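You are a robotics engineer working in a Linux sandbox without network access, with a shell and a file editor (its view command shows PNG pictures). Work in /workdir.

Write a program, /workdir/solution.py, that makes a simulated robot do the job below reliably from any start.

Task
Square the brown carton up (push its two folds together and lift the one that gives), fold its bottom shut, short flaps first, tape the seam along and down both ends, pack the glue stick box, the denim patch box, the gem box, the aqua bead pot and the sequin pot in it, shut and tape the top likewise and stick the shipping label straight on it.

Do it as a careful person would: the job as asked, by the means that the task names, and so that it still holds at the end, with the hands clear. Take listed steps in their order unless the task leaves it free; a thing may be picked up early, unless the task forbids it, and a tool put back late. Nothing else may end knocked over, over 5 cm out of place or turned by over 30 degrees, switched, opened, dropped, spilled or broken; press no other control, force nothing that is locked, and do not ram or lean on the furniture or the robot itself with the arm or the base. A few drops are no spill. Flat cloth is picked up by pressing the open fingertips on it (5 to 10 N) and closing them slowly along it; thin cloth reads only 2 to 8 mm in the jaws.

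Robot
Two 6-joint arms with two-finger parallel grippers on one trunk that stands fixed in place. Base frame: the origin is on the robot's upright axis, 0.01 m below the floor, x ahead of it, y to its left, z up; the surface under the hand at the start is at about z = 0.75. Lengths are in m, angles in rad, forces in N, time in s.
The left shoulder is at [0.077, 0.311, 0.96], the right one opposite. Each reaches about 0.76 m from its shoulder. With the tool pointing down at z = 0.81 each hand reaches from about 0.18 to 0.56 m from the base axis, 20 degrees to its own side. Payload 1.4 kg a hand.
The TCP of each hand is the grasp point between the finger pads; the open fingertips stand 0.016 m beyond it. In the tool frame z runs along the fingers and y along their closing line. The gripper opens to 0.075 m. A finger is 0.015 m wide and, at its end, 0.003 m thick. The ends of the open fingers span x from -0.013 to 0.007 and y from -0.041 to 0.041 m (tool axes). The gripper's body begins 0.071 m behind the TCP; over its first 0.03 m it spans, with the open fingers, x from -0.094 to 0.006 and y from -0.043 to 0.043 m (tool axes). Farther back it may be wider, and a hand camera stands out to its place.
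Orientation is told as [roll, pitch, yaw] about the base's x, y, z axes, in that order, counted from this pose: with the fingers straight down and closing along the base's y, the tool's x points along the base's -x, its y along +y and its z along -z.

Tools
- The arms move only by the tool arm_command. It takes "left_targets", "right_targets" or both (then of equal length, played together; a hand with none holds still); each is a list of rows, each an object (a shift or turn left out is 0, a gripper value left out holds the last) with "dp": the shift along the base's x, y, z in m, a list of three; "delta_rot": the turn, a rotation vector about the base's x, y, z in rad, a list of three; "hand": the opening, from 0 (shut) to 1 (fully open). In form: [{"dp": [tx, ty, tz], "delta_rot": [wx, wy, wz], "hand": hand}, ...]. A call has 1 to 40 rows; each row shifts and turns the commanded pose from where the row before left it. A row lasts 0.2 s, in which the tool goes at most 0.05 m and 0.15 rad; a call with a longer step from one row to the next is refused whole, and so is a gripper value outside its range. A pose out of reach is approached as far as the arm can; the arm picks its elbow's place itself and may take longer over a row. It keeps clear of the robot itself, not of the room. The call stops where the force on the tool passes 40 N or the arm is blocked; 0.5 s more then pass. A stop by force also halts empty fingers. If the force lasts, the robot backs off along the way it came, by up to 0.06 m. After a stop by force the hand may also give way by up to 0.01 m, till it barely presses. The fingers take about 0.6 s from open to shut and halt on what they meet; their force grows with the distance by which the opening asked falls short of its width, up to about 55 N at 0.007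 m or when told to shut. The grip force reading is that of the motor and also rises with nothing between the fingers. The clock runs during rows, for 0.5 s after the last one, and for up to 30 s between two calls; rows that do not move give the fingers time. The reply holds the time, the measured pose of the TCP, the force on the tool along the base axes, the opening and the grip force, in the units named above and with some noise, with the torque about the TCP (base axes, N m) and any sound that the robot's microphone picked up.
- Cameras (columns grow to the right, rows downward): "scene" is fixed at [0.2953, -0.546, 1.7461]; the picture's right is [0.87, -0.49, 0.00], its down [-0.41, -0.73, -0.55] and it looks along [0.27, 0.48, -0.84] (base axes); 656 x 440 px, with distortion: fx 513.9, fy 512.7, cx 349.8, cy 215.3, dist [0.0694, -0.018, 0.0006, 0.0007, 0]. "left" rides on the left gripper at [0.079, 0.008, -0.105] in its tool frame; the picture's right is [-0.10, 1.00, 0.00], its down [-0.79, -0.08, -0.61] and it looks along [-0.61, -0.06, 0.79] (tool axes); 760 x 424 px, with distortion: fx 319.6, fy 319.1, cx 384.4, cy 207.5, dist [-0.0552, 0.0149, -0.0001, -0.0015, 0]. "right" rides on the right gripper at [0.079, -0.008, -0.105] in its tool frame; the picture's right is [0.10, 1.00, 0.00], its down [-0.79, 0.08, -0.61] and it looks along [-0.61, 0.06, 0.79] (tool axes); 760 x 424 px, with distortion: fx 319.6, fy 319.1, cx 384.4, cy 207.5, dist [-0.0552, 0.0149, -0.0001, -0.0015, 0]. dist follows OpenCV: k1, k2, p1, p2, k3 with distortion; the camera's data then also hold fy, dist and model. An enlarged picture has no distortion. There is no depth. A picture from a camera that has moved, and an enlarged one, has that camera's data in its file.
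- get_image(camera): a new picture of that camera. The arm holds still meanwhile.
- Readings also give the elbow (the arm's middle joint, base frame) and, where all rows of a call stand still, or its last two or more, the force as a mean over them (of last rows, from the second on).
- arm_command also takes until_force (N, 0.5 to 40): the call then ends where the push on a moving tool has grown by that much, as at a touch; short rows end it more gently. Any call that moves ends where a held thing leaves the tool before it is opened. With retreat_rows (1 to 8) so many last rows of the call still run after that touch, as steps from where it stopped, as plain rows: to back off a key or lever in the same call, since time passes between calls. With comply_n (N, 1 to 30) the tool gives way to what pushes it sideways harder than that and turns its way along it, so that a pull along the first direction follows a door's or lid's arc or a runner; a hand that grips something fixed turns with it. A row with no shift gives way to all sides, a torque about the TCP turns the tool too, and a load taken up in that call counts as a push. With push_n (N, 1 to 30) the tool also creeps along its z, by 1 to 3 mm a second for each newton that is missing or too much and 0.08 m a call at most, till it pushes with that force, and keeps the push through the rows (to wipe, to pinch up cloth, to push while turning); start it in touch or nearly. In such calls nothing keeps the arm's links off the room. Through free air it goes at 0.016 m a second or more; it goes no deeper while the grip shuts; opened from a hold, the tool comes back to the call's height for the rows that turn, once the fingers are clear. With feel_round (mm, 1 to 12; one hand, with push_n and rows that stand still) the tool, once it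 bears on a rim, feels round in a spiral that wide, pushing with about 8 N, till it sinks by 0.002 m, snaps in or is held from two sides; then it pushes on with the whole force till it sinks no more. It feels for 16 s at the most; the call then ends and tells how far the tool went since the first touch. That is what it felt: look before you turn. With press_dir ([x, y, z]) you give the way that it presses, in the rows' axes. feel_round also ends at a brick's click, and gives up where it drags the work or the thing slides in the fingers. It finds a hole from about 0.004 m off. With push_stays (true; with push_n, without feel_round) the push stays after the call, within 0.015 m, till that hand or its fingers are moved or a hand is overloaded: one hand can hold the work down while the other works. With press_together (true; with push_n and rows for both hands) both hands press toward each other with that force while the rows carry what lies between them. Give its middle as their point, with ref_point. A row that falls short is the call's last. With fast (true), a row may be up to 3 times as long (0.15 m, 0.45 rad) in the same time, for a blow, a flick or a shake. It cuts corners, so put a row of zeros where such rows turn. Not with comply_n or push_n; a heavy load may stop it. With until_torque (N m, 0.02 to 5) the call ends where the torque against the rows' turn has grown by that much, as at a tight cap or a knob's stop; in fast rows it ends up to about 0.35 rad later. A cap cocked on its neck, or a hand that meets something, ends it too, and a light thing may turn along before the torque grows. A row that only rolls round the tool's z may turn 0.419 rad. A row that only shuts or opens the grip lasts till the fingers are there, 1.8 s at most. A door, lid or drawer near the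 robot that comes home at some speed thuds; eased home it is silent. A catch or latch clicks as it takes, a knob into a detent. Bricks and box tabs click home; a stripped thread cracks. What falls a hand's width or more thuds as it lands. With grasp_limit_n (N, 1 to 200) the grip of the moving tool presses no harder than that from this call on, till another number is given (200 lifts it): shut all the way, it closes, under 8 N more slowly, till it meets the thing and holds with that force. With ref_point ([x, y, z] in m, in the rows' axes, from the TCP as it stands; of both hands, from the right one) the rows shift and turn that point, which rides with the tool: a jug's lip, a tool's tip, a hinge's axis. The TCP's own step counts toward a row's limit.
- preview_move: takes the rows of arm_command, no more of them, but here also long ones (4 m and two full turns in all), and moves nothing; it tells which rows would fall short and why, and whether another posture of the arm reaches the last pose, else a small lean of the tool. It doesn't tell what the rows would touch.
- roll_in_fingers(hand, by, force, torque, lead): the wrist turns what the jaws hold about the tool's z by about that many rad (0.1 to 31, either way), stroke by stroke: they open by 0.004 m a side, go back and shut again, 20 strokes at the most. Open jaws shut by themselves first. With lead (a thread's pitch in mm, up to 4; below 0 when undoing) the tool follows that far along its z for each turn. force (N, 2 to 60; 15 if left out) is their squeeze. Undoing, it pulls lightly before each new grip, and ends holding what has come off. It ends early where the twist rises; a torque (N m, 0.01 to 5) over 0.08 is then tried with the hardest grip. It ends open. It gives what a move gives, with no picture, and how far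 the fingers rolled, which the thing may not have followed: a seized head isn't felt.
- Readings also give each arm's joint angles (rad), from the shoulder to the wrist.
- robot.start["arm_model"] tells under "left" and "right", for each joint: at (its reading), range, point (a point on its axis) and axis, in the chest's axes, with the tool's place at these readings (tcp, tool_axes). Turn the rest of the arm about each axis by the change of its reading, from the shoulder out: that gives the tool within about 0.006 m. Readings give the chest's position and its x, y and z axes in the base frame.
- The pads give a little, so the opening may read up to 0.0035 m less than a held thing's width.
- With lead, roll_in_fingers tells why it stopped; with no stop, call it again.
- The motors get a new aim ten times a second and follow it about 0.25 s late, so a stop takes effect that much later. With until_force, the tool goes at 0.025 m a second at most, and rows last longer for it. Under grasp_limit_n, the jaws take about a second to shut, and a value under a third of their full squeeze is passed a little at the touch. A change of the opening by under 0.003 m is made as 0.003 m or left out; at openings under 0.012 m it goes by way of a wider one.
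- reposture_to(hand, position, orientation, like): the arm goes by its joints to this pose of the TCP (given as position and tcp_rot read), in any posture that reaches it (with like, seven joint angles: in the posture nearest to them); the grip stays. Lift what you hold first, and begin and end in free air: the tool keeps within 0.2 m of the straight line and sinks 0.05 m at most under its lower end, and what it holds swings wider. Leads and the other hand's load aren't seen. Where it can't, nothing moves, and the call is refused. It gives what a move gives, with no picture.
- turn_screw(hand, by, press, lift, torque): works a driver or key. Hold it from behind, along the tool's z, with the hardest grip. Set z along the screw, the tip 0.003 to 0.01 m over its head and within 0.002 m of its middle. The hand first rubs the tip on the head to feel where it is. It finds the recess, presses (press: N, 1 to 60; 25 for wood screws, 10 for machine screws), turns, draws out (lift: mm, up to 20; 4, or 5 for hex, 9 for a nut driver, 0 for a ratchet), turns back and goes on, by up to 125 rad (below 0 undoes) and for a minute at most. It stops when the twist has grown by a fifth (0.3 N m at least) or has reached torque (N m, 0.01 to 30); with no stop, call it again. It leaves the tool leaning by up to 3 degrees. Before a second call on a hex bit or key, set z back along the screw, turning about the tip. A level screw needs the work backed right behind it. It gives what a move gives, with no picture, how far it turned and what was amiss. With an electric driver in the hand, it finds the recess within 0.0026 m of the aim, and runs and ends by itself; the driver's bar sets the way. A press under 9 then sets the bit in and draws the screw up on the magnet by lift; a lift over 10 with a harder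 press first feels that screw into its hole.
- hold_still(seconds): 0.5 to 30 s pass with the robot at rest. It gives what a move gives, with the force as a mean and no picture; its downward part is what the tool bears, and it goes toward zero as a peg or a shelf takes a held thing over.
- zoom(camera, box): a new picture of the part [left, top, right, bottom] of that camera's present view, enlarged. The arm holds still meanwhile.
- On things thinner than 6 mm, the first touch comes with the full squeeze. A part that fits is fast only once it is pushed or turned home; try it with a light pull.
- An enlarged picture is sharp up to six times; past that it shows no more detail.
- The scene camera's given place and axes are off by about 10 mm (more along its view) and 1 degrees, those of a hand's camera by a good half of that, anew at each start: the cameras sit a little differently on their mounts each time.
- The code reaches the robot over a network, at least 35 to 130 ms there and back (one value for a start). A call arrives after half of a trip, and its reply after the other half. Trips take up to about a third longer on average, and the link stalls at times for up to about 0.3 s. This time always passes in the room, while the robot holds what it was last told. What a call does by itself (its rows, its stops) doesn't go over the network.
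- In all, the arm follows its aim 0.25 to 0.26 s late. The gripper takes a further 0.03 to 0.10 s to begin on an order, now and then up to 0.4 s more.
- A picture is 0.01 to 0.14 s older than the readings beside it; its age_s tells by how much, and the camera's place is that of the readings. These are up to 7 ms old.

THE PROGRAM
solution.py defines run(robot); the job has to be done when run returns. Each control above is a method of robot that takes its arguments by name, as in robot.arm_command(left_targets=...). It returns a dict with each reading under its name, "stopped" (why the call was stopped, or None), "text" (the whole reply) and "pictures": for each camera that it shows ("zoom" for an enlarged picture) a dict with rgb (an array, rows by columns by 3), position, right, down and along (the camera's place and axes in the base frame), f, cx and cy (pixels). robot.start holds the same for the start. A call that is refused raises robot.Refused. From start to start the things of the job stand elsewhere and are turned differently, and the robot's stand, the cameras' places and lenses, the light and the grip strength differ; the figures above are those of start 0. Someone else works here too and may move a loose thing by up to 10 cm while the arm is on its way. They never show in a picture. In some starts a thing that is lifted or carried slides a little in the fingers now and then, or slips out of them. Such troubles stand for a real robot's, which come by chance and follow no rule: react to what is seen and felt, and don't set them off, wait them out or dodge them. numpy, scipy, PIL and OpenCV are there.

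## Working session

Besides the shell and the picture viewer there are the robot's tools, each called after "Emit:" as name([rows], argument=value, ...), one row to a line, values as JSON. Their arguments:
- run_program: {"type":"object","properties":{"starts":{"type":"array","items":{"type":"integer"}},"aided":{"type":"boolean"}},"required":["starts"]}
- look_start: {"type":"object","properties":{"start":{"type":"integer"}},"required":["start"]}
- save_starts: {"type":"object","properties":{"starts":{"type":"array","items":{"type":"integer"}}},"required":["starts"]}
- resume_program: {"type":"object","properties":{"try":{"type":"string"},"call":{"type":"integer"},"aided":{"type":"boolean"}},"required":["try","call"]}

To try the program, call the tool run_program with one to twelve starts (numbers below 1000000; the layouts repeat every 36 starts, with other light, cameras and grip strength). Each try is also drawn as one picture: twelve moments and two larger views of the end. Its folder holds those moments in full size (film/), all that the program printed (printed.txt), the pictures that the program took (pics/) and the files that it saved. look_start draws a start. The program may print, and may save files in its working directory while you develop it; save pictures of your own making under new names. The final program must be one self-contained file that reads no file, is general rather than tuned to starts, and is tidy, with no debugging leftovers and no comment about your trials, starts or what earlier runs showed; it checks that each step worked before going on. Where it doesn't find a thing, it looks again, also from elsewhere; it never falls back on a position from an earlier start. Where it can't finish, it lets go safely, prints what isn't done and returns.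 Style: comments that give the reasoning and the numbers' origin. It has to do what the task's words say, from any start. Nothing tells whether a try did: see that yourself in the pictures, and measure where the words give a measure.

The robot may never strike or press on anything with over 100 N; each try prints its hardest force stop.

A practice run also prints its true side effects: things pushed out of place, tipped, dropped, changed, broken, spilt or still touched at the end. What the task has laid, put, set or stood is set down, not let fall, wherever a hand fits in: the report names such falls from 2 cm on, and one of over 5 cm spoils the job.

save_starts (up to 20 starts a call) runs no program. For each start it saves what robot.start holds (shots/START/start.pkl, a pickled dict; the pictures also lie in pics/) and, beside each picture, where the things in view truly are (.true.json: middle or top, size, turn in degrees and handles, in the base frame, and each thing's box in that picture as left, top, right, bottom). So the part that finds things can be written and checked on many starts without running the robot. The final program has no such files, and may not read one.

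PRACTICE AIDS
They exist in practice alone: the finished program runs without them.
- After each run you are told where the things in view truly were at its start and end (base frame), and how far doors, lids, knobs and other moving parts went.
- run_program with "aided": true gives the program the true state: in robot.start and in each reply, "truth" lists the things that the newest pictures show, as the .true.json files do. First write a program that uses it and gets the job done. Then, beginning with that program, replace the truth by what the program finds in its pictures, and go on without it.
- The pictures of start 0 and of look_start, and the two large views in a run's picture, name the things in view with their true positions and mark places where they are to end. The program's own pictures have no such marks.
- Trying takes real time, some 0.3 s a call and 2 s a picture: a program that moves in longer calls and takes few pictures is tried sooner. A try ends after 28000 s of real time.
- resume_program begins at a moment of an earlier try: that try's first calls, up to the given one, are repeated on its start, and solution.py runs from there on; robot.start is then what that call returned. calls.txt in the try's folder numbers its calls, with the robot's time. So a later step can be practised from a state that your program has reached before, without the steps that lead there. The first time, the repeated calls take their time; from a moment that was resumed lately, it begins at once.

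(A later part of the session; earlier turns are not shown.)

```bash
cd /workdir && cat dev/k50_bench.py dev/k60_eyes.py
```

```text
# ----------------------------------------------------------------------------
# The bench: what is known about the table, and moves that respect it
# ----------------------------------------------------------------------------
REST = {side: Pose((0.27, -MIRROR[side] * 0.46, 1.02), down(0, 15 * DEG)) for side in SIDES}


class Bench:
    def __init__(self, robot):
        ROOT_SHIFT.update(dict.fromkeys(SIDES, ZERO))
        self.robot, self.arms = robot, Arms(robot)
        self.mounts = {side: read_pose(robot.start, side).inv() @ camera_pose(robot.start["pictures"][side], side) for side in SIDES}
        self.mount_errors, self.gains = dict.fromkeys(SIDES, Pose()), {}
        self.table, self.carton = 0.75, None
        self.places = {}  # pose of each thing in SHAPES that stands on the table
        # Until the table has been surveyed, all that is low over it or far back counts as taken.
        self.clutter = Boxes.spanning((0.15, 1.2, -1, 1, 0.7, 0.845), (0.56, 1.2, -1, 1, 0.7, 1.05))
        self.edge = Pose()  # on the table's front edge, x pointing across the table
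        self.load = {side: NO_BALLS for side in SIDES}
        self.gun_home, self.packed = None, []
        self.held = {}  # for each loaded hand: the thing's name, its pose in the hand and the place that it came from

    def supposing(self, **changes):
        other = copy.copy(self)
        vars(other).update(changes)
        return other

    def view(self, side):
        picture = self.robot.get_image(camera=side)["pictures"][side]
        reading = {side: camera_pose(picture, side) @ self.mounts[side].inv()}
        view = View(picture, side, {k: self.arms.joints(k, reading.get(k)) for k in SIDES}, {k: self.arms.opening(k) for k in SIDES},
                    self.mounts[side] @ self.mount_errors[side])
        if side in self.gains:
            name_colours(view, self.gains[side])
        return view

    def views(self, *sides):
        self.wait(0.5)  # a picture is up to 0.14 s older than its readings, so the arms have to be at rest
        return [self.view(side) for side in sides or SIDES]

    def look(self, at, eyes, distance):
        """Views of a point, each hand's from about the direction that `eyes` gives for it."""
        azimuth, elevation, far, roll = grid(np.arange(0, 360, 20) * DEG, np.arange(15, 90, 10) * DEG, (0.8, 1, 1.2), np.arange(-180, 180, 20) * DEG)
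        out = vec(np.cos(azimuth) * np.cos(elevation), np.sin(azimuth) * np.cos(elevation), np.sin(elevation))
        # The point is to show above the fingers, which fill much of the picture's lower half.
        cameras = Pose(at + out * distance * far[:, None], axes(-out, np.cross(EZ, out)) @ rot(EZ, roll) @ rot(EX, -0.2))
        options = {}
        for side, eye in eyes.items():
            tools = cameras @ (self.mounts[side] @ self.mount_errors[side]).inv()
            detour = length(arm_posture(side, tools)[0] - arm_posture(side, self.arms.aim[side])[0])
            options[side] = tools[:, None], (10 * (1 - out @ unit(eye)) + 10 * (far - 1) ** 2 + 0.15 * detour
                                             + excess(self.obstacles().distance(tools.p), 0.09, -0.02))
        openings = {side: self.arms.width[side] if len(self.load[side]) else FULL_OPENING for side in eyes}
        self.travel(step_of(self.choose("look at the work", options, openings), 0), openings)
        return self.views(*eyes)

    def slab(self):
        return Boxes.spanning((0.15, 1.2, -1, 1, self.table - 0.1, self.table))

    def things(self, names):
        return sum((SHAPES[name].at(self.places[name]) for name in names if name in self.places), Boxes())

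    def obstacles(self):
        return self.clutter + self.things(self.places) + self.slab() + (self.carton.boxes() if self.carton else Boxes())

    def balls(self, side, pose=None, opening=None):
        q = arm_posture(side, self.arms.aim[side] if pose is None else pose)[0]
        return np.column_stack(arm_balls(side, q, self.arms.width[side] if opening is None else opening, self.load[side]))

    def weigh(self, options, openings, work=None, touched=(), alone=False):
        """Score and plan: the best stroke for each hand in `options` (strokes and their costs), the hands keeping clear of each other.

        `work` lists the carton's boxes step by step. With `alone`, the other hand will be out of the way.
        """
        steps = range(next(iter(options.values()))[0].shape[1])
        work = [boxes + self.slab() + self.things(touched) for boxes in work or [self.carton.boxes()] * len(steps)]
        avoid = self.clutter + self.things(set(self.places) - set(touched))

        def best(side, others):
            spaces = [Space(side, avoid, work[k], others[k], openings[side], self.load[side]) for k in steps]
            index, score = best_stroke(spaces, *options[side])
            return options[side][0][index], score

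        plans = []
        for first in options:
            second = OTHER[first]
            stroke, score = best(first, [NO_BALLS if alone or second in options else self.balls(second)] * len(steps))
            plans.append((score, {first: stroke}))
            if second in options:
                answer, more = best(second, [self.balls(first, pose, openings[first]) for pose in stroke])
                plans[-1] = score + more, {first: stroke, second: answer}
        return min(plans, key=lambda scored: scored[0])

    def decide(self, what, plans):
        score, plan = min(plans, key=lambda scored: scored[0])
        if score >= HOPELESS:
            raise Failed(f"there is no way to {what}")
        return plan

    def choose(self, what, options, openings, work=None, touched=()):
        return self.decide(what, [self.weigh(options, openings, work, touched)])

    def weigh_hands(self, strokes, cost, opening, work=None, touched=()):
        """Scored plans for work that either hand may do by itself."""
        return [self.weigh({side: (strokes, cost)}, {side: opening}, work, touched, True) for side in SIDES]

    def travel(self, goals, widths=None):
        """Bring the hands to their goals through free air, one after the other."""
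        for side, goal in goals.items():
            width = (widths or {}).get(side, self.arms.width[side])
            space = Space(side, Boxes(), Boxes(), self.balls(OTHER[side]), max(width, self.arms.width[side]), self.load[side])
            if OTHER[side] in list(goals)[1:] and space.spare(arm_posture(side, goal)[0]) < 0.01:
                self.rest(OTHER[side])
            space.avoid, space.arm = self.obstacles(), self.balls(OTHER[side])
            for _ in range(2):
                stopped = self.arms.move({side: space.route(self.arms.aim[side], goal)}, {side: width})
                self.check_hold(side)
                if not stopped and length(self.arms.pose(side).p - goal.p) < 0.01:
                    break
                self.arms.anchor(side)
            if stopped:
                raise Failed(f"the {side} hand was stopped on its way: {stopped}")

    def check_hold(self, side):
        """Jaws that have lost what they held run shut."""
        if side in self.held and self.arms.opening(side) < 0.015:
            raise Failed(f"the {self.forget_hold(side)} is no longer in the {side} hand")

    def note_hold(self, side, name, pose, origin):
        self.held[side], self.load[side] = (name, pose, origin), SHAPES[name].at(pose).balls()
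        if name == GUN:
            self.arms.burden[side], self.arms.point[side] = (GUN_WEIGHT, pose @ GUN_CENTRE), pose @ ROLLER

    def forget_hold(self, side):
        self.load[side], self.arms.burden[side], self.arms.point[side] = NO_BALLS, (0.0, ZERO), TIP
        return self.held.pop(side)[0]

    def take(self, side, name, at, width, force):
        """From just above it, grip a thing where it is `width` wide, and lift it."""
        self.arms.move({side: self.arms.aim[side].toward(at, 0.4)}, speed=0.06)
        self.arms.settle(side)
        require(not self.arms.move({side: at}, speed=0.05), f"the hand met something on its way to the {name}")
        self.arms.stay({side: 0}, rows=1, grasp_limit_n=force)
        require(abs(self.arms.opening(side) - width) < 0.005, f"the jaws missed the {name}")
        origin = self.places.pop(name)
        self.note_hold(side, name, at.inv() @ origin, origin)
        self.arms.move({side: at.shifted(0.045 * EZ)}, speed=0.06)
        self.check_hold(side)

    def set_down(self, side, place):
        at = place @ self.held[side][1].inv()
        self.travel({side: at.shifted(0.04 * EZ)})
        self.arms.move({side: at}, speed=0.05)
        self.places[self.forget_hold(side)] = place
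        self.arms.stay(push={side: ZERO}, rows=2)
        self.arms.stay({side: self.arms.opening(side) + 0.025}, rows=1)
        self.arms.move({side: at @ Pose(-0.06 * EZ)}, speed=0.1)

    def rest(self, *sides):
        self.travel({side: REST[side] for side in sides or SIDES})

    def wait(self, seconds):
        for part in np.diff(np.linspace(0, seconds, int(seconds // 30) + 2)):
            self.arms.reply = self.robot.hold_still(seconds=float(part))


def step_of(plan, index):
    return {side: stroke[index] for side, stroke in plan.items()}


# Joint angles in degrees, mirrored for the two arms. Between them the views cover the whole table, and
# they show the well-textured back of the room with each joint near both ends of its travel.
SURVEY = DEG * np.array([
    (-40, -10, 95, 65, 75, -60), (-30, 0, 85, 75, 95, -75), (30, 0, 80, 75, 80, -15), (20, 20, 55, 75, 80, -15),
    (25, 10, 65, 75, 95, 55), (25, -5, 95, 70, 80, 60), (5, 0, 105, 70, 20, 55), (-40, 0, 150, 70, 15, 35),
    (-40, -20, 155, -10, 25, -45), (-35, -15, 150, -35, 65, -40), (50, -15, 150, -15, 130, 10),
    (30, 10, 160, -65, 120, -100), (45, -20, 125, 60, 145, -95), (0, -10, 100, 60, 130, 0)])


def calibrate(bench):
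    """Look round with both hands and measure the errors of their readings. Returns the corrected views and the features seen."""
    arms, views = bench.arms, []
    bench.rest()
    for q in SURVEY:
        bench.travel({side: tool_pose(side, q) for side in SIDES}, dict.fromkeys(SIDES, 0))
        views += bench.views()
    errors, features = adjust_bundle(views, bench.mounts)
    for side, error in zip(SIDES, errors):
        arms.offset[side], bench.mount_errors[side], ROOT_SHIFT[side] = error[:6], nudge(error[6:12]), error[12:]
        arms.sent[side] = arms.sent[side].shifted(ROOT_SHIFT[side])
        arms.aim[side] = arms.pose(side)
    for view in views:
        view.joints = {side: q + arms.offset[side] for side, q in view.joints.items()}
        view.pose = tool_pose(view.side, view.joints[view.side]) @ bench.mounts[view.side] @ bench.mount_errors[view.side]
    return views, features


# ----------------------------------------------------------------------------
# Finding things: colours tell where a thing roughly is, its outline where exactly
# ----------------------------------------------------------------------------
TABLE_RGB = vec(125, 160, 142)  # every camera is balanced so that the table top looks like this
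HIDDEN, MIXED, DARK, WHITE, TABLETOP, GREEN, BROWN, ORANGE, YELLOW, RED, PINK, PURPLE, BLUE = 2 ** np.arange(13)
# Ranges of hue (degrees), saturation and value.
COLOURS = {DARK: (0, 360, 0, 0.42, 0, 0.45), WHITE: (0, 360, 0, 0.14, 0.55, 9), TABLETOP: (115, 185, 0.12, 0.4, 0.22, 9),
           GREEN: (95, 180, 0.45, 1, 0.12, 9), BROWN: (17, 48, 0.18, 0.68, 0.15, 9), ORANGE: (19, 48, 0.68, 1, 0.15, 9),
           YELLOW: (42, 64, 0.45, 1, 0.3, 9), RED: (349, 376, 0.35, 1, 0.15, 9), PINK: (314, 349, 0.25, 1, 0.2, 9),
           PURPLE: (258, 314, 0.35, 1, 0.12, 9), BLUE: (195, 250, 0.42, 1, 0.12, 9)}
CARDBOARD = BROWN | ORANGE
PLAN_CELL = 0.005


def all_but(colours):
    return ~(colours | MIXED | HIDDEN)


def sample(image, pixels, default):
    """What an image holds at some pixels; `default` outside it."""
    column, row = np.moveaxis(np.rint(np.clip(pixels, -1, image.shape[1::-1])).astype(int), -1, 0)
    return np.pad(image, [(0, 1)] * 2 + [(0, 0)] * (image.ndim - 2), constant_values=default)[row, column]


def white_balance(views, table):
    """Gains for a camera. The table top is the commonest colour among the less red half of what lies on it."""
    spots = vec(*grid(np.arange(0.33, 0.7, 0.025), np.arange(-0.6, 0.6, 0.025)), table)
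    rgb = np.vstack([sample(view.rgb, view.project(spots), 0) for view in views])
    rgb = rgb[rgb.min(1) > 60]
    tint = np.log(rgb[:, ::2] / rgb[:, 1:2])
    alike = length(tint[tint[:, 0] < np.median(tint[:, 0])][::10, None] - tint) < 0.04
    return TABLE_RGB / np.median(rgb[alike[alike.sum(1).argmax()]], 0)


def silhouette(view, parts):
    """The pixels that convex parts cover, each given by its corners."""
    mask = np.zeros(view.rgb.shape[:2], np.uint8)
    for corners in parts:
        ahead = (corners - view.pose.p) @ view.pose.R[:, 2] - 0.02
        i, j = grid(np.flatnonzero(ahead > 0), np.flatnonzero(ahead <= 0))
        cut = corners[i] + (corners[j] - corners[i]) * (ahead[i] / (ahead[i] - ahead[j]))[:, None]
        if ahead.max() > 0:
            cv2.fillConvexPoly(mask, cv2.convexHull(np.int32(8 * view.project(np.vstack([corners[ahead > 0], cut])))), 1, shift=3)
    return mask > 0


def name_colours(view, gain):
    """Give each pixel one of the COLOURS, or HIDDEN where it shows one of the arms."""
    hue, view.saturation, value = cv2.split(cv2.cvtColor(cv2.GaussianBlur(np.float32(view.rgb * gain / 255), (3, 3), 0.6), cv2.COLOR_RGB2HSV))
    view.colours = np.where(value < 0.15, DARK, MIXED)
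    for colour, (h0, h1, s0, s1, v0, v1) in COLOURS.items():
        view.colours[((hue - h0) % 360 <= h1 - h0) & (view.saturation >= s0) & (view.saturation <= s1) & (value >= v0) & (value <= v1)] = colour
    own, other = [np.column_stack(arm_balls(side, view.joints[side], view.openings[side])) for side in (view.side, OTHER[view.side])]
    balls, around = np.vstack([own[:2 * len(FINGER_BALLS) + 4], other]), unit(vec(*grid(*[(-1, 0, 1)] * 3)))
    view.colours[silhouette(view, balls[:, None, :3] + 1.25 * balls[:, None, 3:] * around)] = HIDDEN


def colours_beside(view, others):
    """A view's colours, with the boxes `others` blanked out."""
    return np.where(silhouette(view, Boxes(others.pose, others.half + 0.004).corners()), HIDDEN, view.colours)


def agreement(views, colours, points, wanted):
    """From 0 to 1: how far the views, the steep ones most, agree that the points show one of the `wanted` colours."""
    seen = np.array([sample(image, view.project(points), HIDDEN) for view, image in zip(views, colours)])
    weight = (seen != HIDDEN) * np.array([0.1 + unit(view.pose.p - points)[..., 2] ** 4 for view in views])
    return (weight * (seen & wanted > 0)).sum(0) / (weight.sum(0) + 0.05)


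def search(views, pattern, near, reach, turns, others=Boxes()):
    """The pose, shifted from `near` along the table and turned by one of `turns`, at which a pattern matches best.

    A pattern lists groups of points, each with the colours that it should show.
    """
    colours, steps = [colours_beside(view, others) for view in views], np.arange(-reach, reach, PLAN_CELL)
    cells, scores = near.p + vec(steps[:, None], steps, 0), np.zeros((len(pattern), len(turns), len(steps), len(steps)), np.float32)
    for group, (points, wanted) in zip(scores, pattern):
        points = apply(near.R, points)
        size, levels = int(length(points[:, :2]).max() / PLAN_CELL) + 2, np.rint(points[:, 2] / 0.025)
        for level in np.unique(levels):
            layer = points[levels == level]
            shown = np.float32(agreement(views, colours, cells + layer[:, 2].mean() * EZ, wanted))
            for score, turn in zip(group, turns):
                stencil = np.zeros((2 * size + 1,) * 2, np.float32)
                np.add.at(stencil, tuple(size + np.rint(apply(rot(EZ, turn), layer).T[:2] / PLAN_CELL).astype(int)), 1 / len(points))
                score += cv2.filter2D(shown, -1, stencil, borderType=cv2.BORDER_CONSTANT)
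    turn, *cell = np.unravel_index(ndimage.gaussian_filter((scores + 0.05).prod(0), 0.7).argmax(), scores.shape[1:])
    return Pose(cells[tuple(cell)], rot(EZ, turns[turn]) @ near.R)


def outline(view, parts):
    """Points every few pixels along the outline of convex parts, as shares between two corners, and its outward normals."""
    pixels, (count, each, _) = view.project(parts), parts.shape
    hulls = [each * k + cv2.convexHull(np.float32(pixels[k]), returnPoints=False).ravel() for k in range(count)]
    first, second = np.concatenate(hulls), np.concatenate([np.roll(hull, -1) for hull in hulls])
    corners, pixels = parts.reshape(-1, 3), pixels.reshape(-1, 2)
    ahead = (corners - view.pose.p) @ view.pose.R[:, 2] > 0.02
    samples = np.minimum(length(pixels[second] - pixels[first]) / 6 + 0.6, 60).astype(int) * (ahead[first] & ahead[second])
    share = np.concatenate([(np.arange(n) + 0.5) / max(n, 1) for n in samples])[:, None]
    first, second = np.repeat(first, samples), np.repeat(second, samples)
    normal = unit(pixels[second] - pixels[first])[:, ::-1] * (1, -1)
    at = view.project(corners[first] * (1 - share) + corners[second] * share)
    keep = ~sample(silhouette(view, parts), at[:, None] + normal[:, None] * vec(2, 5)[:, None], True).any(1)
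    return first[keep], second[keep], share[keep], at[keep], normal[keep]


def fit_outline(views, model, spread, inside, outside, others=Boxes(), reaches=(20, 12, 7, 4, 4)):
    """The parameters for which the outline of the parts `model(parameters)` runs between `inside` and `outside` colours.

    Each is expected within about its `spread` of zero. Also returns the share of the outline in sight that fits.
    """
    colours, spread = [colours_beside(view, others) for view in views], np.asarray(spread, float)
    x = np.zeros(len(spread))
    for reach in reaches:  # pixels
        parts = np.array([model(x + step) for step in np.vstack([0 * x, 1e-3 * np.diag(spread)])])
        corners, steps = parts.reshape(len(parts), -1, 3), np.arange(-reach - 3, reach + 4)
        slopes, misses = [], []
        for view, image in zip(views, colours):
            first, second, share, at, normal = outline(view, parts[0])
            seen = sample(image, at[:, None] + normal[:, None] * steps[:, None], HIDDEN)
            runs = [np.lib.stride_tricks.sliding_window_view(seen & wanted > 0, 3, 1).sum(-1) for wanted in (inside, outside)]
            edge = np.where(np.minimum(runs[0][:, :-4], runs[1][:, 4:]) >= 2, runs[0][:, :-4] + runs[1][:, 4:], -9)
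            nearest = (edge - np.abs(steps[3:-3]) / reach).argmax(1)[:, None] - reach
            vote = 4.0**edge * (np.abs(steps[3:-3] - nearest) <= 2)
            miss = np.where(edge.max(1) > 0, vote @ steps[3:-3] / vote.sum(1), 1e3)
            moved = dot(view.project(corners[1:, first] * (1 - share) + corners[1:, second] * share) - at, normal)
            in_sight = (seen[:, reach:reach + 7] != HIDDEN).all(1) | (miss < reach)
            slopes.append(1e3 * moved.T[in_sight])
            misses.append(miss[in_sight])
        slope, miss, step = np.vstack(slopes), np.concatenate(misses), 0 * x
        for tolerance in np.geomspace(reach, max(reach / 4, 1.5), 5):
            # Neighbouring points err alike, so about ten of them count as one.
            weighted = slope.T * 0.1 / (1 + ((miss - slope @ step) / tolerance) ** 2) ** 2
            step = np.linalg.solve(weighted @ slope + np.eye(len(x)), weighted @ miss - x / spread)
        x = x + step * spread
    return x, (np.abs(miss - slope @ step) < 3).sum() / (len(miss) + 10)


def fit_place(views, parts, near, inside, outside, others=Boxes(), height=0.0003):
    """The pose of a rigid thing that stands on a level surface, which is known within `height`, and how well it fits."""
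    def place(x):
        return near.shifted(x[:3]).turned(x[3] * EZ)

    x, quality = fit_outline(views, lambda x: place(x) @ parts, (0.02, 0.02, height, 0.2), inside, outside, others)
    return place(x), quality


def ring(radius, z):
    angles = np.arange(24) * 15 * DEG
    return vec(radius * np.cos(angles), radius * np.sin(angles), np.reshape(z, (-1, 1))).reshape(-1, 3)


def border(long, wide, z):
    square = ring(1, 0)[:, :2]
    return vec(*(square / np.abs(square).max(1, keepdims=True) * (long / 2, wide / 2)).T, z)


def patch(long, wide, z):
    return vec(*grid(np.linspace(-long, long, 9) / 2, np.linspace(-wide, wide, 7) / 2), z)


def convex(*parts):
    """Convex parts, with their corners repeated so that all have equally many."""
    return np.array([np.resize(part, (max(map(len, parts)), 3)) for part in parts])
```

```bash
cd /workdir && cat dev/k65_find.py dev/k70_carton.py
```

```text
# ----------------------------------------------------------------------------
# Finding the things of the job
# ----------------------------------------------------------------------------
def look_of_box(name, colour):
    long, wide, high = ITEM_SIZES[name]
    return (convex(border(0.88 * long, 0.58 * wide, high)), WHITE, all_but(WHITE),
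            [(border(long - 0.005, wide - 0.008, high), colour), (patch(0.8 * long, 0.4 * wide, high), WHITE)])


def look_of_pot(name, colour):
    radius, high = ITEM_SIZES[name][0] / 2, ITEM_SIZES[name][2]
    return (convex(ring(radius, (high - 0.008, high)), ring(radius - 0.002, (0, high))), colour | WHITE | DARK, CARDBOARD | TABLETOP,
            [(patch(radius, radius, high), WHITE), (ring(radius / 2, 0.004), colour)])


# What each thing looks like: its telling parts, the colours inside and outside their outline, and a pattern to search for.
# From afar the glue stick box's thin yellow rim blurs into the board, so it is sought last.
LOOKS = {
    GUN: (convex(ring(0.037, 0.052), GUN_HANDLE.corners()[0]), RED, all_but(RED),
          [(ring(0.022, 0.052), RED), (ring(0.046, 0.052), CARDBOARD), (GUN_HANDLE.pose @ patch(0.11, 0.008, 0), RED)]),
    FEEDER: (convex(LABEL_ON_FEEDER @ LABEL_CORNERS), WHITE, DARK | TABLETOP | BLUE,
             [(LABEL_ON_FEEDER @ border(0.1, 0.062, 0), WHITE), (border(0.11, 0.11, 0.01), DARK | BLUE)]),
    BOARD: (BOARD_SHAPE.corners(), CARDBOARD, TABLETOP, [(border(0.28, 0.17, 0.004), BROWN), (border(0.32, 0.21, 0.004), TABLETOP)]),
    "aqua bead pot": look_of_pot("aqua bead pot", GREEN), "sequin pot": look_of_pot("sequin pot", PURPLE),
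    "gem box": look_of_box("gem box", PINK | RED), "denim patch box": look_of_box("denim patch box", BLUE),
    "glue stick box": look_of_box("glue stick box", YELLOW | CARDBOARD)}
GOOD_FIT = 0.45


def locate(bench, name, views, near, reach=None):
    """Note the place of a thing if the views show it: about at the pose `near`, or within `reach` of that point."""
    parts, inside, outside, pattern = LOOKS[name]
    others = bench.carton.boxes() + bench.things(set(bench.places) - {name, BOARD})
    for _ in range(3 if reach else 1):
        place = search(views, pattern, planar(*near[:2], bench.table + 0.004, 0), reach, np.arange(-180, 180, 10) * DEG, others) if reach else near
        foot = vec(*place.p[:2], bench.table)
        on_board = name in ITEM_SIZES and bench.things([BOARD]).distance(foot) < 0.001
        place, quality = fit_place(views, parts, Pose(foot + on_board * BOARD_HEIGHT * EZ, place.R), inside, outside, others)
        if quality > GOOD_FIT:
            bench.places[name] = place
            return True
        others += SHAPES[name].at(place)  # something that only looks like it
    return False


def locate_flat_carton(bench, views, height):
    """The same for the flat carton, which also tells the table's height if that is known only within `height`."""
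    flat, long, wide = Carton(Pose((0, SHORT / 2, CARD))), 2 * (HINGE[0] + FLAP), LONG + SHORT
    pattern = [(patch(long - 0.03, wide - 0.03, 0.008), BROWN), (border(long + 0.03, wide + 0.03, 0), TABLETOP)]
    others = bench.things(bench.places)
    place = search(views, pattern, Pose((0.5, 0, bench.table)), 0.5, np.arange(-90, 90, 5) * DEG, others)
    place, quality = fit_place(views, flat.boxes().corners(), place, CARDBOARD, TABLETOP, others, height)
    if quality > GOOD_FIT:
        bench.table, bench.carton = place.p[2], flat.changed(place @ flat.pose)
    return quality > GOOD_FIT


def map_table(bench, views, features):
    """The table's front edge, and boxes round all else that is on it."""
    known = bench.carton.boxes() + bench.things(bench.places)
    colours = [colours_beside(view, known) for view in views]
    cells = vec(np.arange(0.1, 0.9, 0.01)[:, None], np.arange(-0.8, 0.8, 0.01), bench.table)
    bare, covered = [agreement(views, colours, cells, wanted) for wanted in (TABLETOP, all_but(TABLETOP))]
    # The edge is the line behind which most of the bare table lies, and least else.
    edges = planar(*grid(np.arange(0.1, 0.4, 0.005), [0], [bench.table], np.arange(-15, 16) * DEG))
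    bench.edge = max(edges, key=lambda edge: (bare - covered)[:35][(edge.inv() @ cells[:35])[..., 0] > 0].sum())
    taken = ndimage.binary_opening((bare < 0.1) & (covered > 0.3) & ((bench.edge.inv() @ cells)[..., 0] > 0.02), np.ones((3, 3)))
    # Cloth lies up to 0.09 high. What is taller shows by its features.
    tall = features[(features[:, 2] > bench.table + 0.06) & (length(features - (0.6, 0, bench.table)) < 0.8) & (features[:, 0] > 0.4)]
    points = np.vstack([cells[taken] + 0.05 * EZ, tall[(length(tall[:, None] - tall) < 0.05).sum(1) > 4]])
    # What is white all along the table's end is a wall.
    white = cells[0, (agreement(views, colours, cells, WHITE | DARK)[25:55] > 0.6).mean(0) > 0.5, 1]
    walls = Boxes.spanning(*[(0, 1.2, *sorted((beyond[np.abs(beyond).argmin()], 2 * beyond[0])), 0, 2)
                             for beyond in (white[white > 0.55], white[white < -0.55]) if len(beyond) > 3])
    points = points[((known + walls).distance(points * (1, 1, 0) + bench.table * EZ) > 0.02) & (points[:, 0] < 0.9)]
    block = np.unique(np.floor((points[:, 1:] - (0, bench.table)) / 0.1), axis=0, return_inverse=True)[1].ravel()
    parts = [points[block == k] for k in np.unique(block)]
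    bench.clutter = walls + Boxes.spanning(*[np.c_[part.min(0) - (0.005, 0.01, 0.05), part.max(0) + (0.02, 0.01, 0.04)]
                                             for part in parts if length(part[:, :2]).min() < 0.87])


def survey(bench):
    views, features = calibrate(bench)
    bench.gains = {side: white_balance(views[SIDES.index(side)::2], bench.table) for side in SIDES}
    for view in views:
        name_colours(view, bench.gains[view.side])
    for turn in (15 * DEG, -15 * DEG, None):
        bench.places, missing = {}, CARTON
        if locate_flat_carton(bench, views, 0.02):
            missing = " and the ".join(name for name in LOOKS if not locate(bench, name, views, (0.5, 0), 0.7))
        if not missing:
            return map_table(bench, views, features)
        require(turn, f"the {missing} can't be seen")
        for q in SURVEY[1:7]:
            bench.travel({side: tool_pose(side, q + (turn, 0, 0, 0, 0, turn)) for side in SIDES})
            views += bench.views()


# Directions from which the hands look at something: first these, and if that isn't enough, the next.
VIEWPOINTS = [{side: vec(x, -MIRROR[side] * y, 1) for side in SIDES} for x, y in ((-0.5, 0.7), (-0.6, 0.15), (0, 1.2))]


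def find(bench, name, near):
    """Look for a thing, first near a point and then all over the table."""
    views = []
    for eyes, reach in zip(VIEWPOINTS, (0.2, 0.4, 0.7)):
        sides = [side for side in SIDES if MIRROR[side] * near[1] < reach / 2]
        views += bench.look(vec(*near[:2], bench.table), {side: eyes[side] for side in sides}, 0.36)
        if locate(bench, name, views, near, reach):
            return
    raise Failed(f"the {name} can't be seen")


def beside_carton(bench):
    """What may be mistaken for cardboard or hide it: the other things, the hands' loads and the wooden floor."""
    floor = Boxes.spanning((-0.5, 0, -1, 1, -0.01, 0)).at(bench.edge)
    loads = [SHAPES[name].at(bench.arms.pose(side) @ pose) for side, (name, pose, _) in bench.held.items()]
    return sum(loads, bench.things(bench.places) + floor)


def fit_carton(bench, views, guess):
    """The carton as the views show it, starting from a guess, and how well that fits."""
    def state(x):
        carton = guess.sheared(guess.corner + x[3])
        return Carton(carton.pose.turned(x[2] * EZ, guess.middle.p).shifted(vec(*x[:2], 0)), carton.corner, guess.flaps + free * x[4:].reshape(2, 4))

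    # Flaps that are turned in keep the carton square. Those that it stands on and those that are taped stay as they are.
    shear = 0.3 if guess.flaps.max() < 30 * DEG else 0.03
    free = (guess.flaps != np.pi / 2) & np.array([[guess.up != TOP], [guess.up != BOTTOM]])
    x, quality = fit_outline(views, lambda x: state(x).boxes().corners(), np.r_[0.03, 0.03, 0.25, shear, [0.15] * 8],
                             CARDBOARD, all_but(CARDBOARD), beside_carton(bench), (30, 20, 12, 7, 4, 4))
    return state(x), quality


def find_carton(bench, *other_guesses):
    """Look at the carton. If it isn't as expected, it may be as one of the other guesses, and shifted and turned."""
    views, guesses = [], (bench.carton, *other_guesses)
    for eyes in VIEWPOINTS:
        views += bench.look(bench.carton.middle.p, {side: eyes[side] for side in SIDES if side not in bench.held}, 0.42)
        fits = [fit_carton(bench, views, bench.carton)]
        for guess in guesses if fits[0][1] < 0.75 else ():
            foot = Pose(vec(*guess.middle.p[:2], bench.table))
            pattern = [(0.97 * (guess.boxes().balls(0.025)[:, :3] - foot.p), CARDBOARD)]
            place = search(views, pattern, foot, 0.35, np.arange(-90, 90, 10) * DEG)
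            fits.append(fit_carton(bench, views, guess.changed(place @ foot.inv() @ guess.pose)))
        carton, quality = max(fits, key=lambda fit: fit[1])
        if quality > 0.6:
            bench.carton = carton
            return views
    raise Failed("the carton can't be made out")


def has_moved(bench, name, sides):
    """Look from where the hands are whether a thing is still in its place, and find it again if not."""
    views = bench.views(*sides)
    if name == CARTON:
        before, (seen, quality) = bench.carton.middle, fit_carton(bench, views, bench.carton)
        if quality > 0.3 and (before.gap(seen.middle) < (0.012, 0.1)).all():
            return False
        find_carton(bench)
        return True
    before = bench.places[name]
    if not locate(bench, name, views, before):
        find(bench, name, before.p)
        return True
    return (before.gap(bench.places[name]) > (0.004, 0.06)).any()


def approach(bench, name, what, make_plans, opening):
    """Choose a plan and bring the hands to its start; anew if the thing has been moved by the time they are there."""
    for look_again in (True, True, False):
        plan, *details = bench.decide(what, make_plans())
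        bench.travel({side: REST[side] for side in SIDES if side not in plan})
        bench.travel(step_of(plan, 0), opening if isinstance(opening, dict) else dict.fromkeys(plan, opening))
        if not (look_again and has_moved(bench, name, [side for side in plan if side not in bench.held])):
            return plan, *details


# ----------------------------------------------------------------------------
# Squaring the carton up, carrying it and turning it over
# ----------------------------------------------------------------------------
# The right fingertip's way round the right wall's lower crease: corner angle (degrees), radius and distance outside
# the wall; the squeeze between the two folds (N); and the share of the left hand's leaning away and following that is done.
UNFOLDING = np.array([(2, 0.17, 0.01, 3, 0), (2, 0.17, 0.01, 19, 0), (6, 0.17, 0.01, 17, 0), (15, 0.169, 0.012, 12, 0),
                      (30, 0.165, 0.012, 7, 0), (50, 0.163, 0.011, 4, 0.2), (70, 0.159, 0.009, 2, 0.5), (90, 0.155, 0.006, 1, 0.8),
                      (110, 0.155, 0.006, 1, 1), (124, 0.155, 0.006, 1, 1), (135, 0.155, 0.006, 1, 1)])
SET_TIME = 50  # s; a crease keeps 0.6 of the angle that it was bent to, and two thirds if it is held there so long
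PINCH_FORCE = 7.0
FLAP_OPENING, FLAP_GRIP = 0.035, 25.0


def plan_unfolding(bench, follow):
    """The left tip follows by that much, to get room for leaning away from the left wall as it comes over."""
    carton = bench.carton
    rows = UNFOLDING[UNFOLDING[:, 0] * DEG > carton.corner - 8 * DEG]
    angle, radius, outside, squeeze, done = np.vstack([rows[:1], rows[:1], rows]).T
    angle, done = angle * DEG, done - done[0]
    apart, above = np.zeros((2, len(angle)))
    apart[:2], above[0] = 0.014, 0.05
    fold = carton.pose @ Pose(vec(0, LONG / 2 - follow * done, -CARD))
    right = vec(0, -LONG - apart, CARD + above) + apply(rot(-EX, angle), vec(0, -radius, -outside))
    along, across = fold.R[0].T[:2]
    # The right fingers lean over their fold and the left ones away from theirs, so that it is the right fold that rises.
    cost = tilt(ATTITUDES) ** 2 + 3 * dot(ATTITUDES[..., 1], along) ** 2
    to_go = 62 * DEG - np.arctan2(-ATTITUDES[..., 2] @ across, -ATTITUDES[:, 2, 2])
    left = Pose(fold @ vec(0, 0.004 + apart, above + 0.004 * done), rot(-along, to_go[:, None] * done / done[-1]) @ ATTITUDES[:, None])
    options = {LEFT: (left @ Pose(-TIP), cost + excess(overhang(ATTITUDES, -across), -0.17, 0.05)),
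               RIGHT: (Pose(fold @ right, ATTITUDES[:, None]) @ Pose(-TIP), cost + ((overhang(ATTITUDES, across) - 0.15) / 0.05) ** 2)}
    # Beyond 115 degrees the left wall may lean on the left hand: that takes about 1 N.
    states = [carton.changed(carton.pose @ Pose(-follow * share * EY), min(a, 115 * DEG)) for a, share in zip(angle, done)]
    score, plan = bench.weigh(options, dict.fromkeys(SIDES, 0), [state.boxes() for state in states], touched=(BOARD,))
    return score + (follow / 0.1) ** 2, (plan, squeeze, states[-1].sheared(np.pi / 2))


def square_up(bench):
    """Push the two folds together, lift the right one, and take it well past square, since the creases spring back."""
    arms = bench.arms
    if bench.carton.corner > 78 * DEG:
        return
    plan, squeeze, squared = approach(bench, CARTON, "square the carton up", lambda: [plan_unfolding(bench, d) for d in (0, 0.04, 0.08, 0.12)], 0)
    flat, across = bench.carton, bench.carton.pose.R[:, 1]
    arms.settle(*SIDES, tolerance=0.003, tries=2)
    arms.move(step_of(plan, 1), speed=0.06)
    for k, force in list(enumerate(squeeze))[2:]:
        push = {LEFT: -force * across - (2 + force / 5) * (force > 1) * EZ, RIGHT: force * across}
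        if force > squeeze[k - 1]:
            arms.stay(push=push, rows=6)
        else:
            arms.move(step_of(plan, k), speed=0.06, push=push)
    bench.carton = squared
    bench.wait(SET_TIME)
    arms.move({RIGHT: [*plan[RIGHT][-2:-4:-1], plan[RIGHT][-4].shifted(-0.07 * across)]}, speed=0.08, push=dict.fromkeys(SIDES, ZERO))
    arms.move({LEFT: plan[LEFT][-1].shifted(0.025 * across + 0.04 * EZ)}, speed=0.08)
    find_carton(bench, squared.sheared(50 * DEG), flat)
    require(bench.carton.corner > 78 * DEG, "the carton does not stay square")


def upright(x, y, yaw, end):
    """The pose of the carton's middle when it stands with `end` up. At yaw 0 a long wall faces the robot."""
    return Pose(vec(x, y, 0), rot(EZ, yaw) @ rot(EY, np.pi / 2 if end == BOTTOM else -np.pi / 2))


def crowding(bench, points, gap):
    """The cost of the carton, given by points all over it, having less than `gap` to the other things."""
    return excess((bench.clutter + bench.things(bench.places)).distance(points).min(-1), gap, -gap / 2)


def footing(bench, middle):
    """The cost of the carton's middle being near the table's front edge."""
    return excess((bench.edge.inv() @ middle)[..., 0], 0.11, -0.03)


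def flap_grips(width):
    """Ways to take a flap in the jaws, in the flap's frame, and their costs."""
    across, slant, face = grid(np.linspace(-1, 1, 5), np.arange(-60, 61, 10) * DEG, (-1, 1))
    grips = Pose(vec(FLAP - 0.022, across * (width / 2 - 0.038), 0), rot(EZ, slant) @ axes(-EX, face[:, None] * EY))
    return grips, 0.5 * slant**2 + 0.2 * across**2


def plan_carries(bench, goal, cost, end):
    """Scored plans for taking the carton to `goal` by an open flap at `end`, just clear of the table."""
    carton = bench.carton
    states = ([carton] * 2 + [carton.put(carton.middle.toward(goal, share), bench.table + 0.016) for share in np.linspace(0, 1, 5)]
              + [carton.put(goal, bench.table)] * 2)
    way, boxes = stacked([state.pose for state in states]), [state.boxes() for state in states]
    points = (way @ carton.pose.inv())[:, None] @ boxes[0].balls()[:, :3]
    cost = cost + crowding(bench, points[3:], 0.014).max() + crowding(bench, points[-1], 0.025) + footing(bench, goal.p)
    grips, costs = flap_grips(vec(LONG, SHORT, LONG, SHORT)[:, None])
    is_open = np.broadcast_to(carton.flaps[end, :, None] < 25 * DEG, grips.shape)
    grips = (carton.pose.inv() @ carton.flap_frames()[end, :, None] @ grips[None].shifted(vec((0.05, 0), 0, 0)[:, None, None]))[:, is_open]
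    strokes = way @ grips[np.r_[0, [1] * (len(way) - 2), 0], np.arange(grips.shape[1])[:, None]]
    return [(score, (plan, states[-1])) for score, plan in bench.weigh_hands(strokes, cost + np.resize(costs, len(strokes)), FLAP_OPENING, boxes)]


def grip_flaps(bench, plan):
    """Slip the jaws over the flaps' edges and shut them. The card reads 3 mm."""
    bench.arms.settle(*plan, tolerance=0.004, tries=2)
    bench.arms.move(step_of(plan, 1), speed=0.06)
    bench.arms.stay(dict.fromkeys(plan, 0), rows=1, grasp_limit_n=FLAP_GRIP)
    require(all(0.0015 < bench.arms.opening(side) < 0.007 for side in plan), "the jaws missed the flap")


def carry_by_flap(bench, goals, end):
    """Set the carton's middle at the best of the `goals` (poses with their costs)."""
    arms = bench.arms
    plan, carried = approach(bench, CARTON, "carry the carton", lambda: sum((plan_carries(bench, *goal, end) for goal in goals), []), FLAP_OPENING)
    (side, stroke), = plan.items()
    grip_flaps(bench, plan)
    before, bench.carton = bench.carton, carried
    arms.move({side: stroke[2:-1]}, speed=0.1)
    arms.stay({side: FLAP_OPENING}, rows=1)
    arms.move({side: arms.aim[side] @ stroke[-2].inv() @ stroke[-1]}, speed=0.1)
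    find_carton(bench, before)


def choose_site(bench, end, rate, wish):
    """The best place for the carton to stand, and its score. `rate` scores the work there, and sites near `wish` are tried first."""
    x, y, yaw = grid(np.arange(0.38, 0.53, 0.02), np.arange(-0.14, 0.15, 0.02), np.arange(-28, 113, 7) * DEG)
    sites, carton = upright(x, y, yaw, end), bench.carton.sheared(np.pi / 2)
    points = planar(x, y, 0, yaw)[:, None] @ carton.put(upright(0, 0, 0, end), bench.table).boxes().balls()[:, :3]
    costs = wish(x, y, yaw / DEG) + crowding(bench, points, 0.035) + footing(bench, sites.p)
    best = (HOPELESS, None, None)
    for _ in range(25):
        k = costs.argmin()
        if costs[k] + 2 > best[0]:
            break
        score = rate(bench.supposing(carton=carton.put(sites[k], bench.table)))
        best = min(best, (costs[k] + score, sites[k], score), key=lambda scored: scored[0])
        costs += min(score, 4) * np.exp(-(length(vec(x - x[k], y - y[k], 0.15 * (yaw - yaw[k]))) / 0.03) ** 2)
    require(best[1] is not None, "there is no room for the carton")
    return best[1:]


def bring_carton(bench, end, rate, wish):
    """Stand the carton with `end` up where the work ahead can be done, in several carries if the wrist can't do it in one."""
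    site, score = choose_site(bench, end, rate, wish)
    goals = [(site.turned(turn * EZ).shifted(shift), 2 * abs(wrap(turn, np.pi)) + 3 * (abs(wrap(turn, np.pi)) + length(shift) > 0.01))
             for turn in np.arange(0, 360, 30) * DEG for shift in (ZERO, 0.05 * EX, -0.05 * EY)]
    for _ in range(5):
        if bench.carton.up == end and rate(bench) + footing(bench, bench.carton.middle.p) < score + footing(bench, site.p) + 1.5:
            return
        carry_by_flap(bench, goals, end)
    raise Failed("the carton can't be brought to where the hands reach it")


def plan_roll(bench, wall, shift, turn):
    """Scored plan for rolling the upturned carton onto a long `wall`, to end shifted and turned about the vertical."""
    carton, start = bench.carton, bench.carton.middle
    way_round = 1 if wall == BACK_WALL else -1
    shape, axis = carton.boxes().at(start.inv()), start.R[:, 1] * way_round
    edge, hinge = vec(HINGE[0] + FLAP, 0, way_round * (SHORT / 2 + CARD)), vec(-0.022, 0, -way_round * 0.06)
    end = carton.put(start.turned(axis * np.pi / 2).turned(turn * EZ).shifted(shift), bench.table).middle
    # Held there, it hangs tipped by some 30 degrees. Once it is well past the dead point of 43, its edge slides back.
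    early = end.shifted(-0.055 * end.R[:, 0])
    landing = early.turned(np.outer(vec(-60, -40, -19) * DEG, rot(EZ, turn) @ axis), early @ edge)
    hanging = start.turned(30 * DEG * axis, start @ hinge)
    hanging = hanging.shifted((bench.table + 0.025 - (hanging @ edge)[2]) * EZ)
    way = stacked([start, start, hanging, landing[0].shifted(0.025 * EZ), *landing, end, end])
    cost = (crowding(bench, way[2:, None] @ shape.balls()[:, :3], 0.025).max() + footing(bench, early @ edge + 0.05 * EX)
            + footing(bench, end.p) + turn**2)
    gaps = np.r_[0.035, np.zeros(len(way) - 2), 0.035]
    turned = rot(EZ, turn * (np.arange(len(way)) > 2) * vec(0, 0.5, 1)[:, None, None]) @ ATTITUDES[:, None]
    turned = turned.reshape(-1, len(way), 3, 3)
    options, inward = {}, {}
    for side, short in carton.left_to_right(SHORT_WALLS).items():
        out = 1 if short == LEFT_WALL else -1
        inward[side] = -out * way.R[..., 1]
        tips = Pose(way @ (hinge + out * vec(0, LONG / 2 + CARD + gaps, 0)), turned)
        options[side] = tips @ Pose(-TIP), cost / 2 + 3 * (1 - dot(turned[..., 2], inward[side]).min(-1))
    score, plan = bench.weigh(options, dict.fromkeys(SIDES, 0), [shape.at(pose) for pose in way])
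    lying = carton.put(end, bench.table)
    if score < HOPELESS:  # from there it has to be stood up by a flap
        goals = [upright(*start.p[:2], yaw, TOP) for yaw in np.arange(0, 360, 45) * DEG]
        score += min(more for goal in goals for more, _ in plan_carries(bench.supposing(carton=lying), goal, 0, TOP))
    return score, (plan, inward, lying)


def roll_over(bench):
    """Two shut fingertips on the short walls make a hinge, by which the carton is rolled over its lower edge."""
    arms = bench.arms
    if bench.carton.up != BOTTOM:
        return

    def plans():
        middle, yaw = bench.carton.middle.p, bench.carton.lid.yaw - np.pi / 2
        far = max(LONG_WALLS, key=lambda wall: bench.carton.walls().p[wall, 0])
        return [plan_roll(bench, far, vec(x - middle[0], y, 0), to * DEG - yaw) for x, y, to in zip(*grid((0.45, 0.5), (-0.03, 0.02), (0, 25)))]

    plan, inward, lying = approach(bench, CARTON, "turn the carton over", plans, 0)
    arms.settle(*SIDES, tolerance=0.004, tries=2)
    arms.move(step_of(plan, 1), speed=0.04)
    before, bench.carton = bench.carton, lying
    for k in range(1, len(plan[LEFT]) - 1):
        arms.move(step_of(plan, k), speed=0.05, push={side: PINCH_FORCE * inward[side][k] for side in SIDES})
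    arms.stay(push=dict.fromkeys(SIDES, ZERO), rows=3)
    arms.move(step_of(plan, -1), speed=0.06)
    find_carton(bench, before)
    require(bench.carton.up != BOTTOM, "the carton fell back")
```

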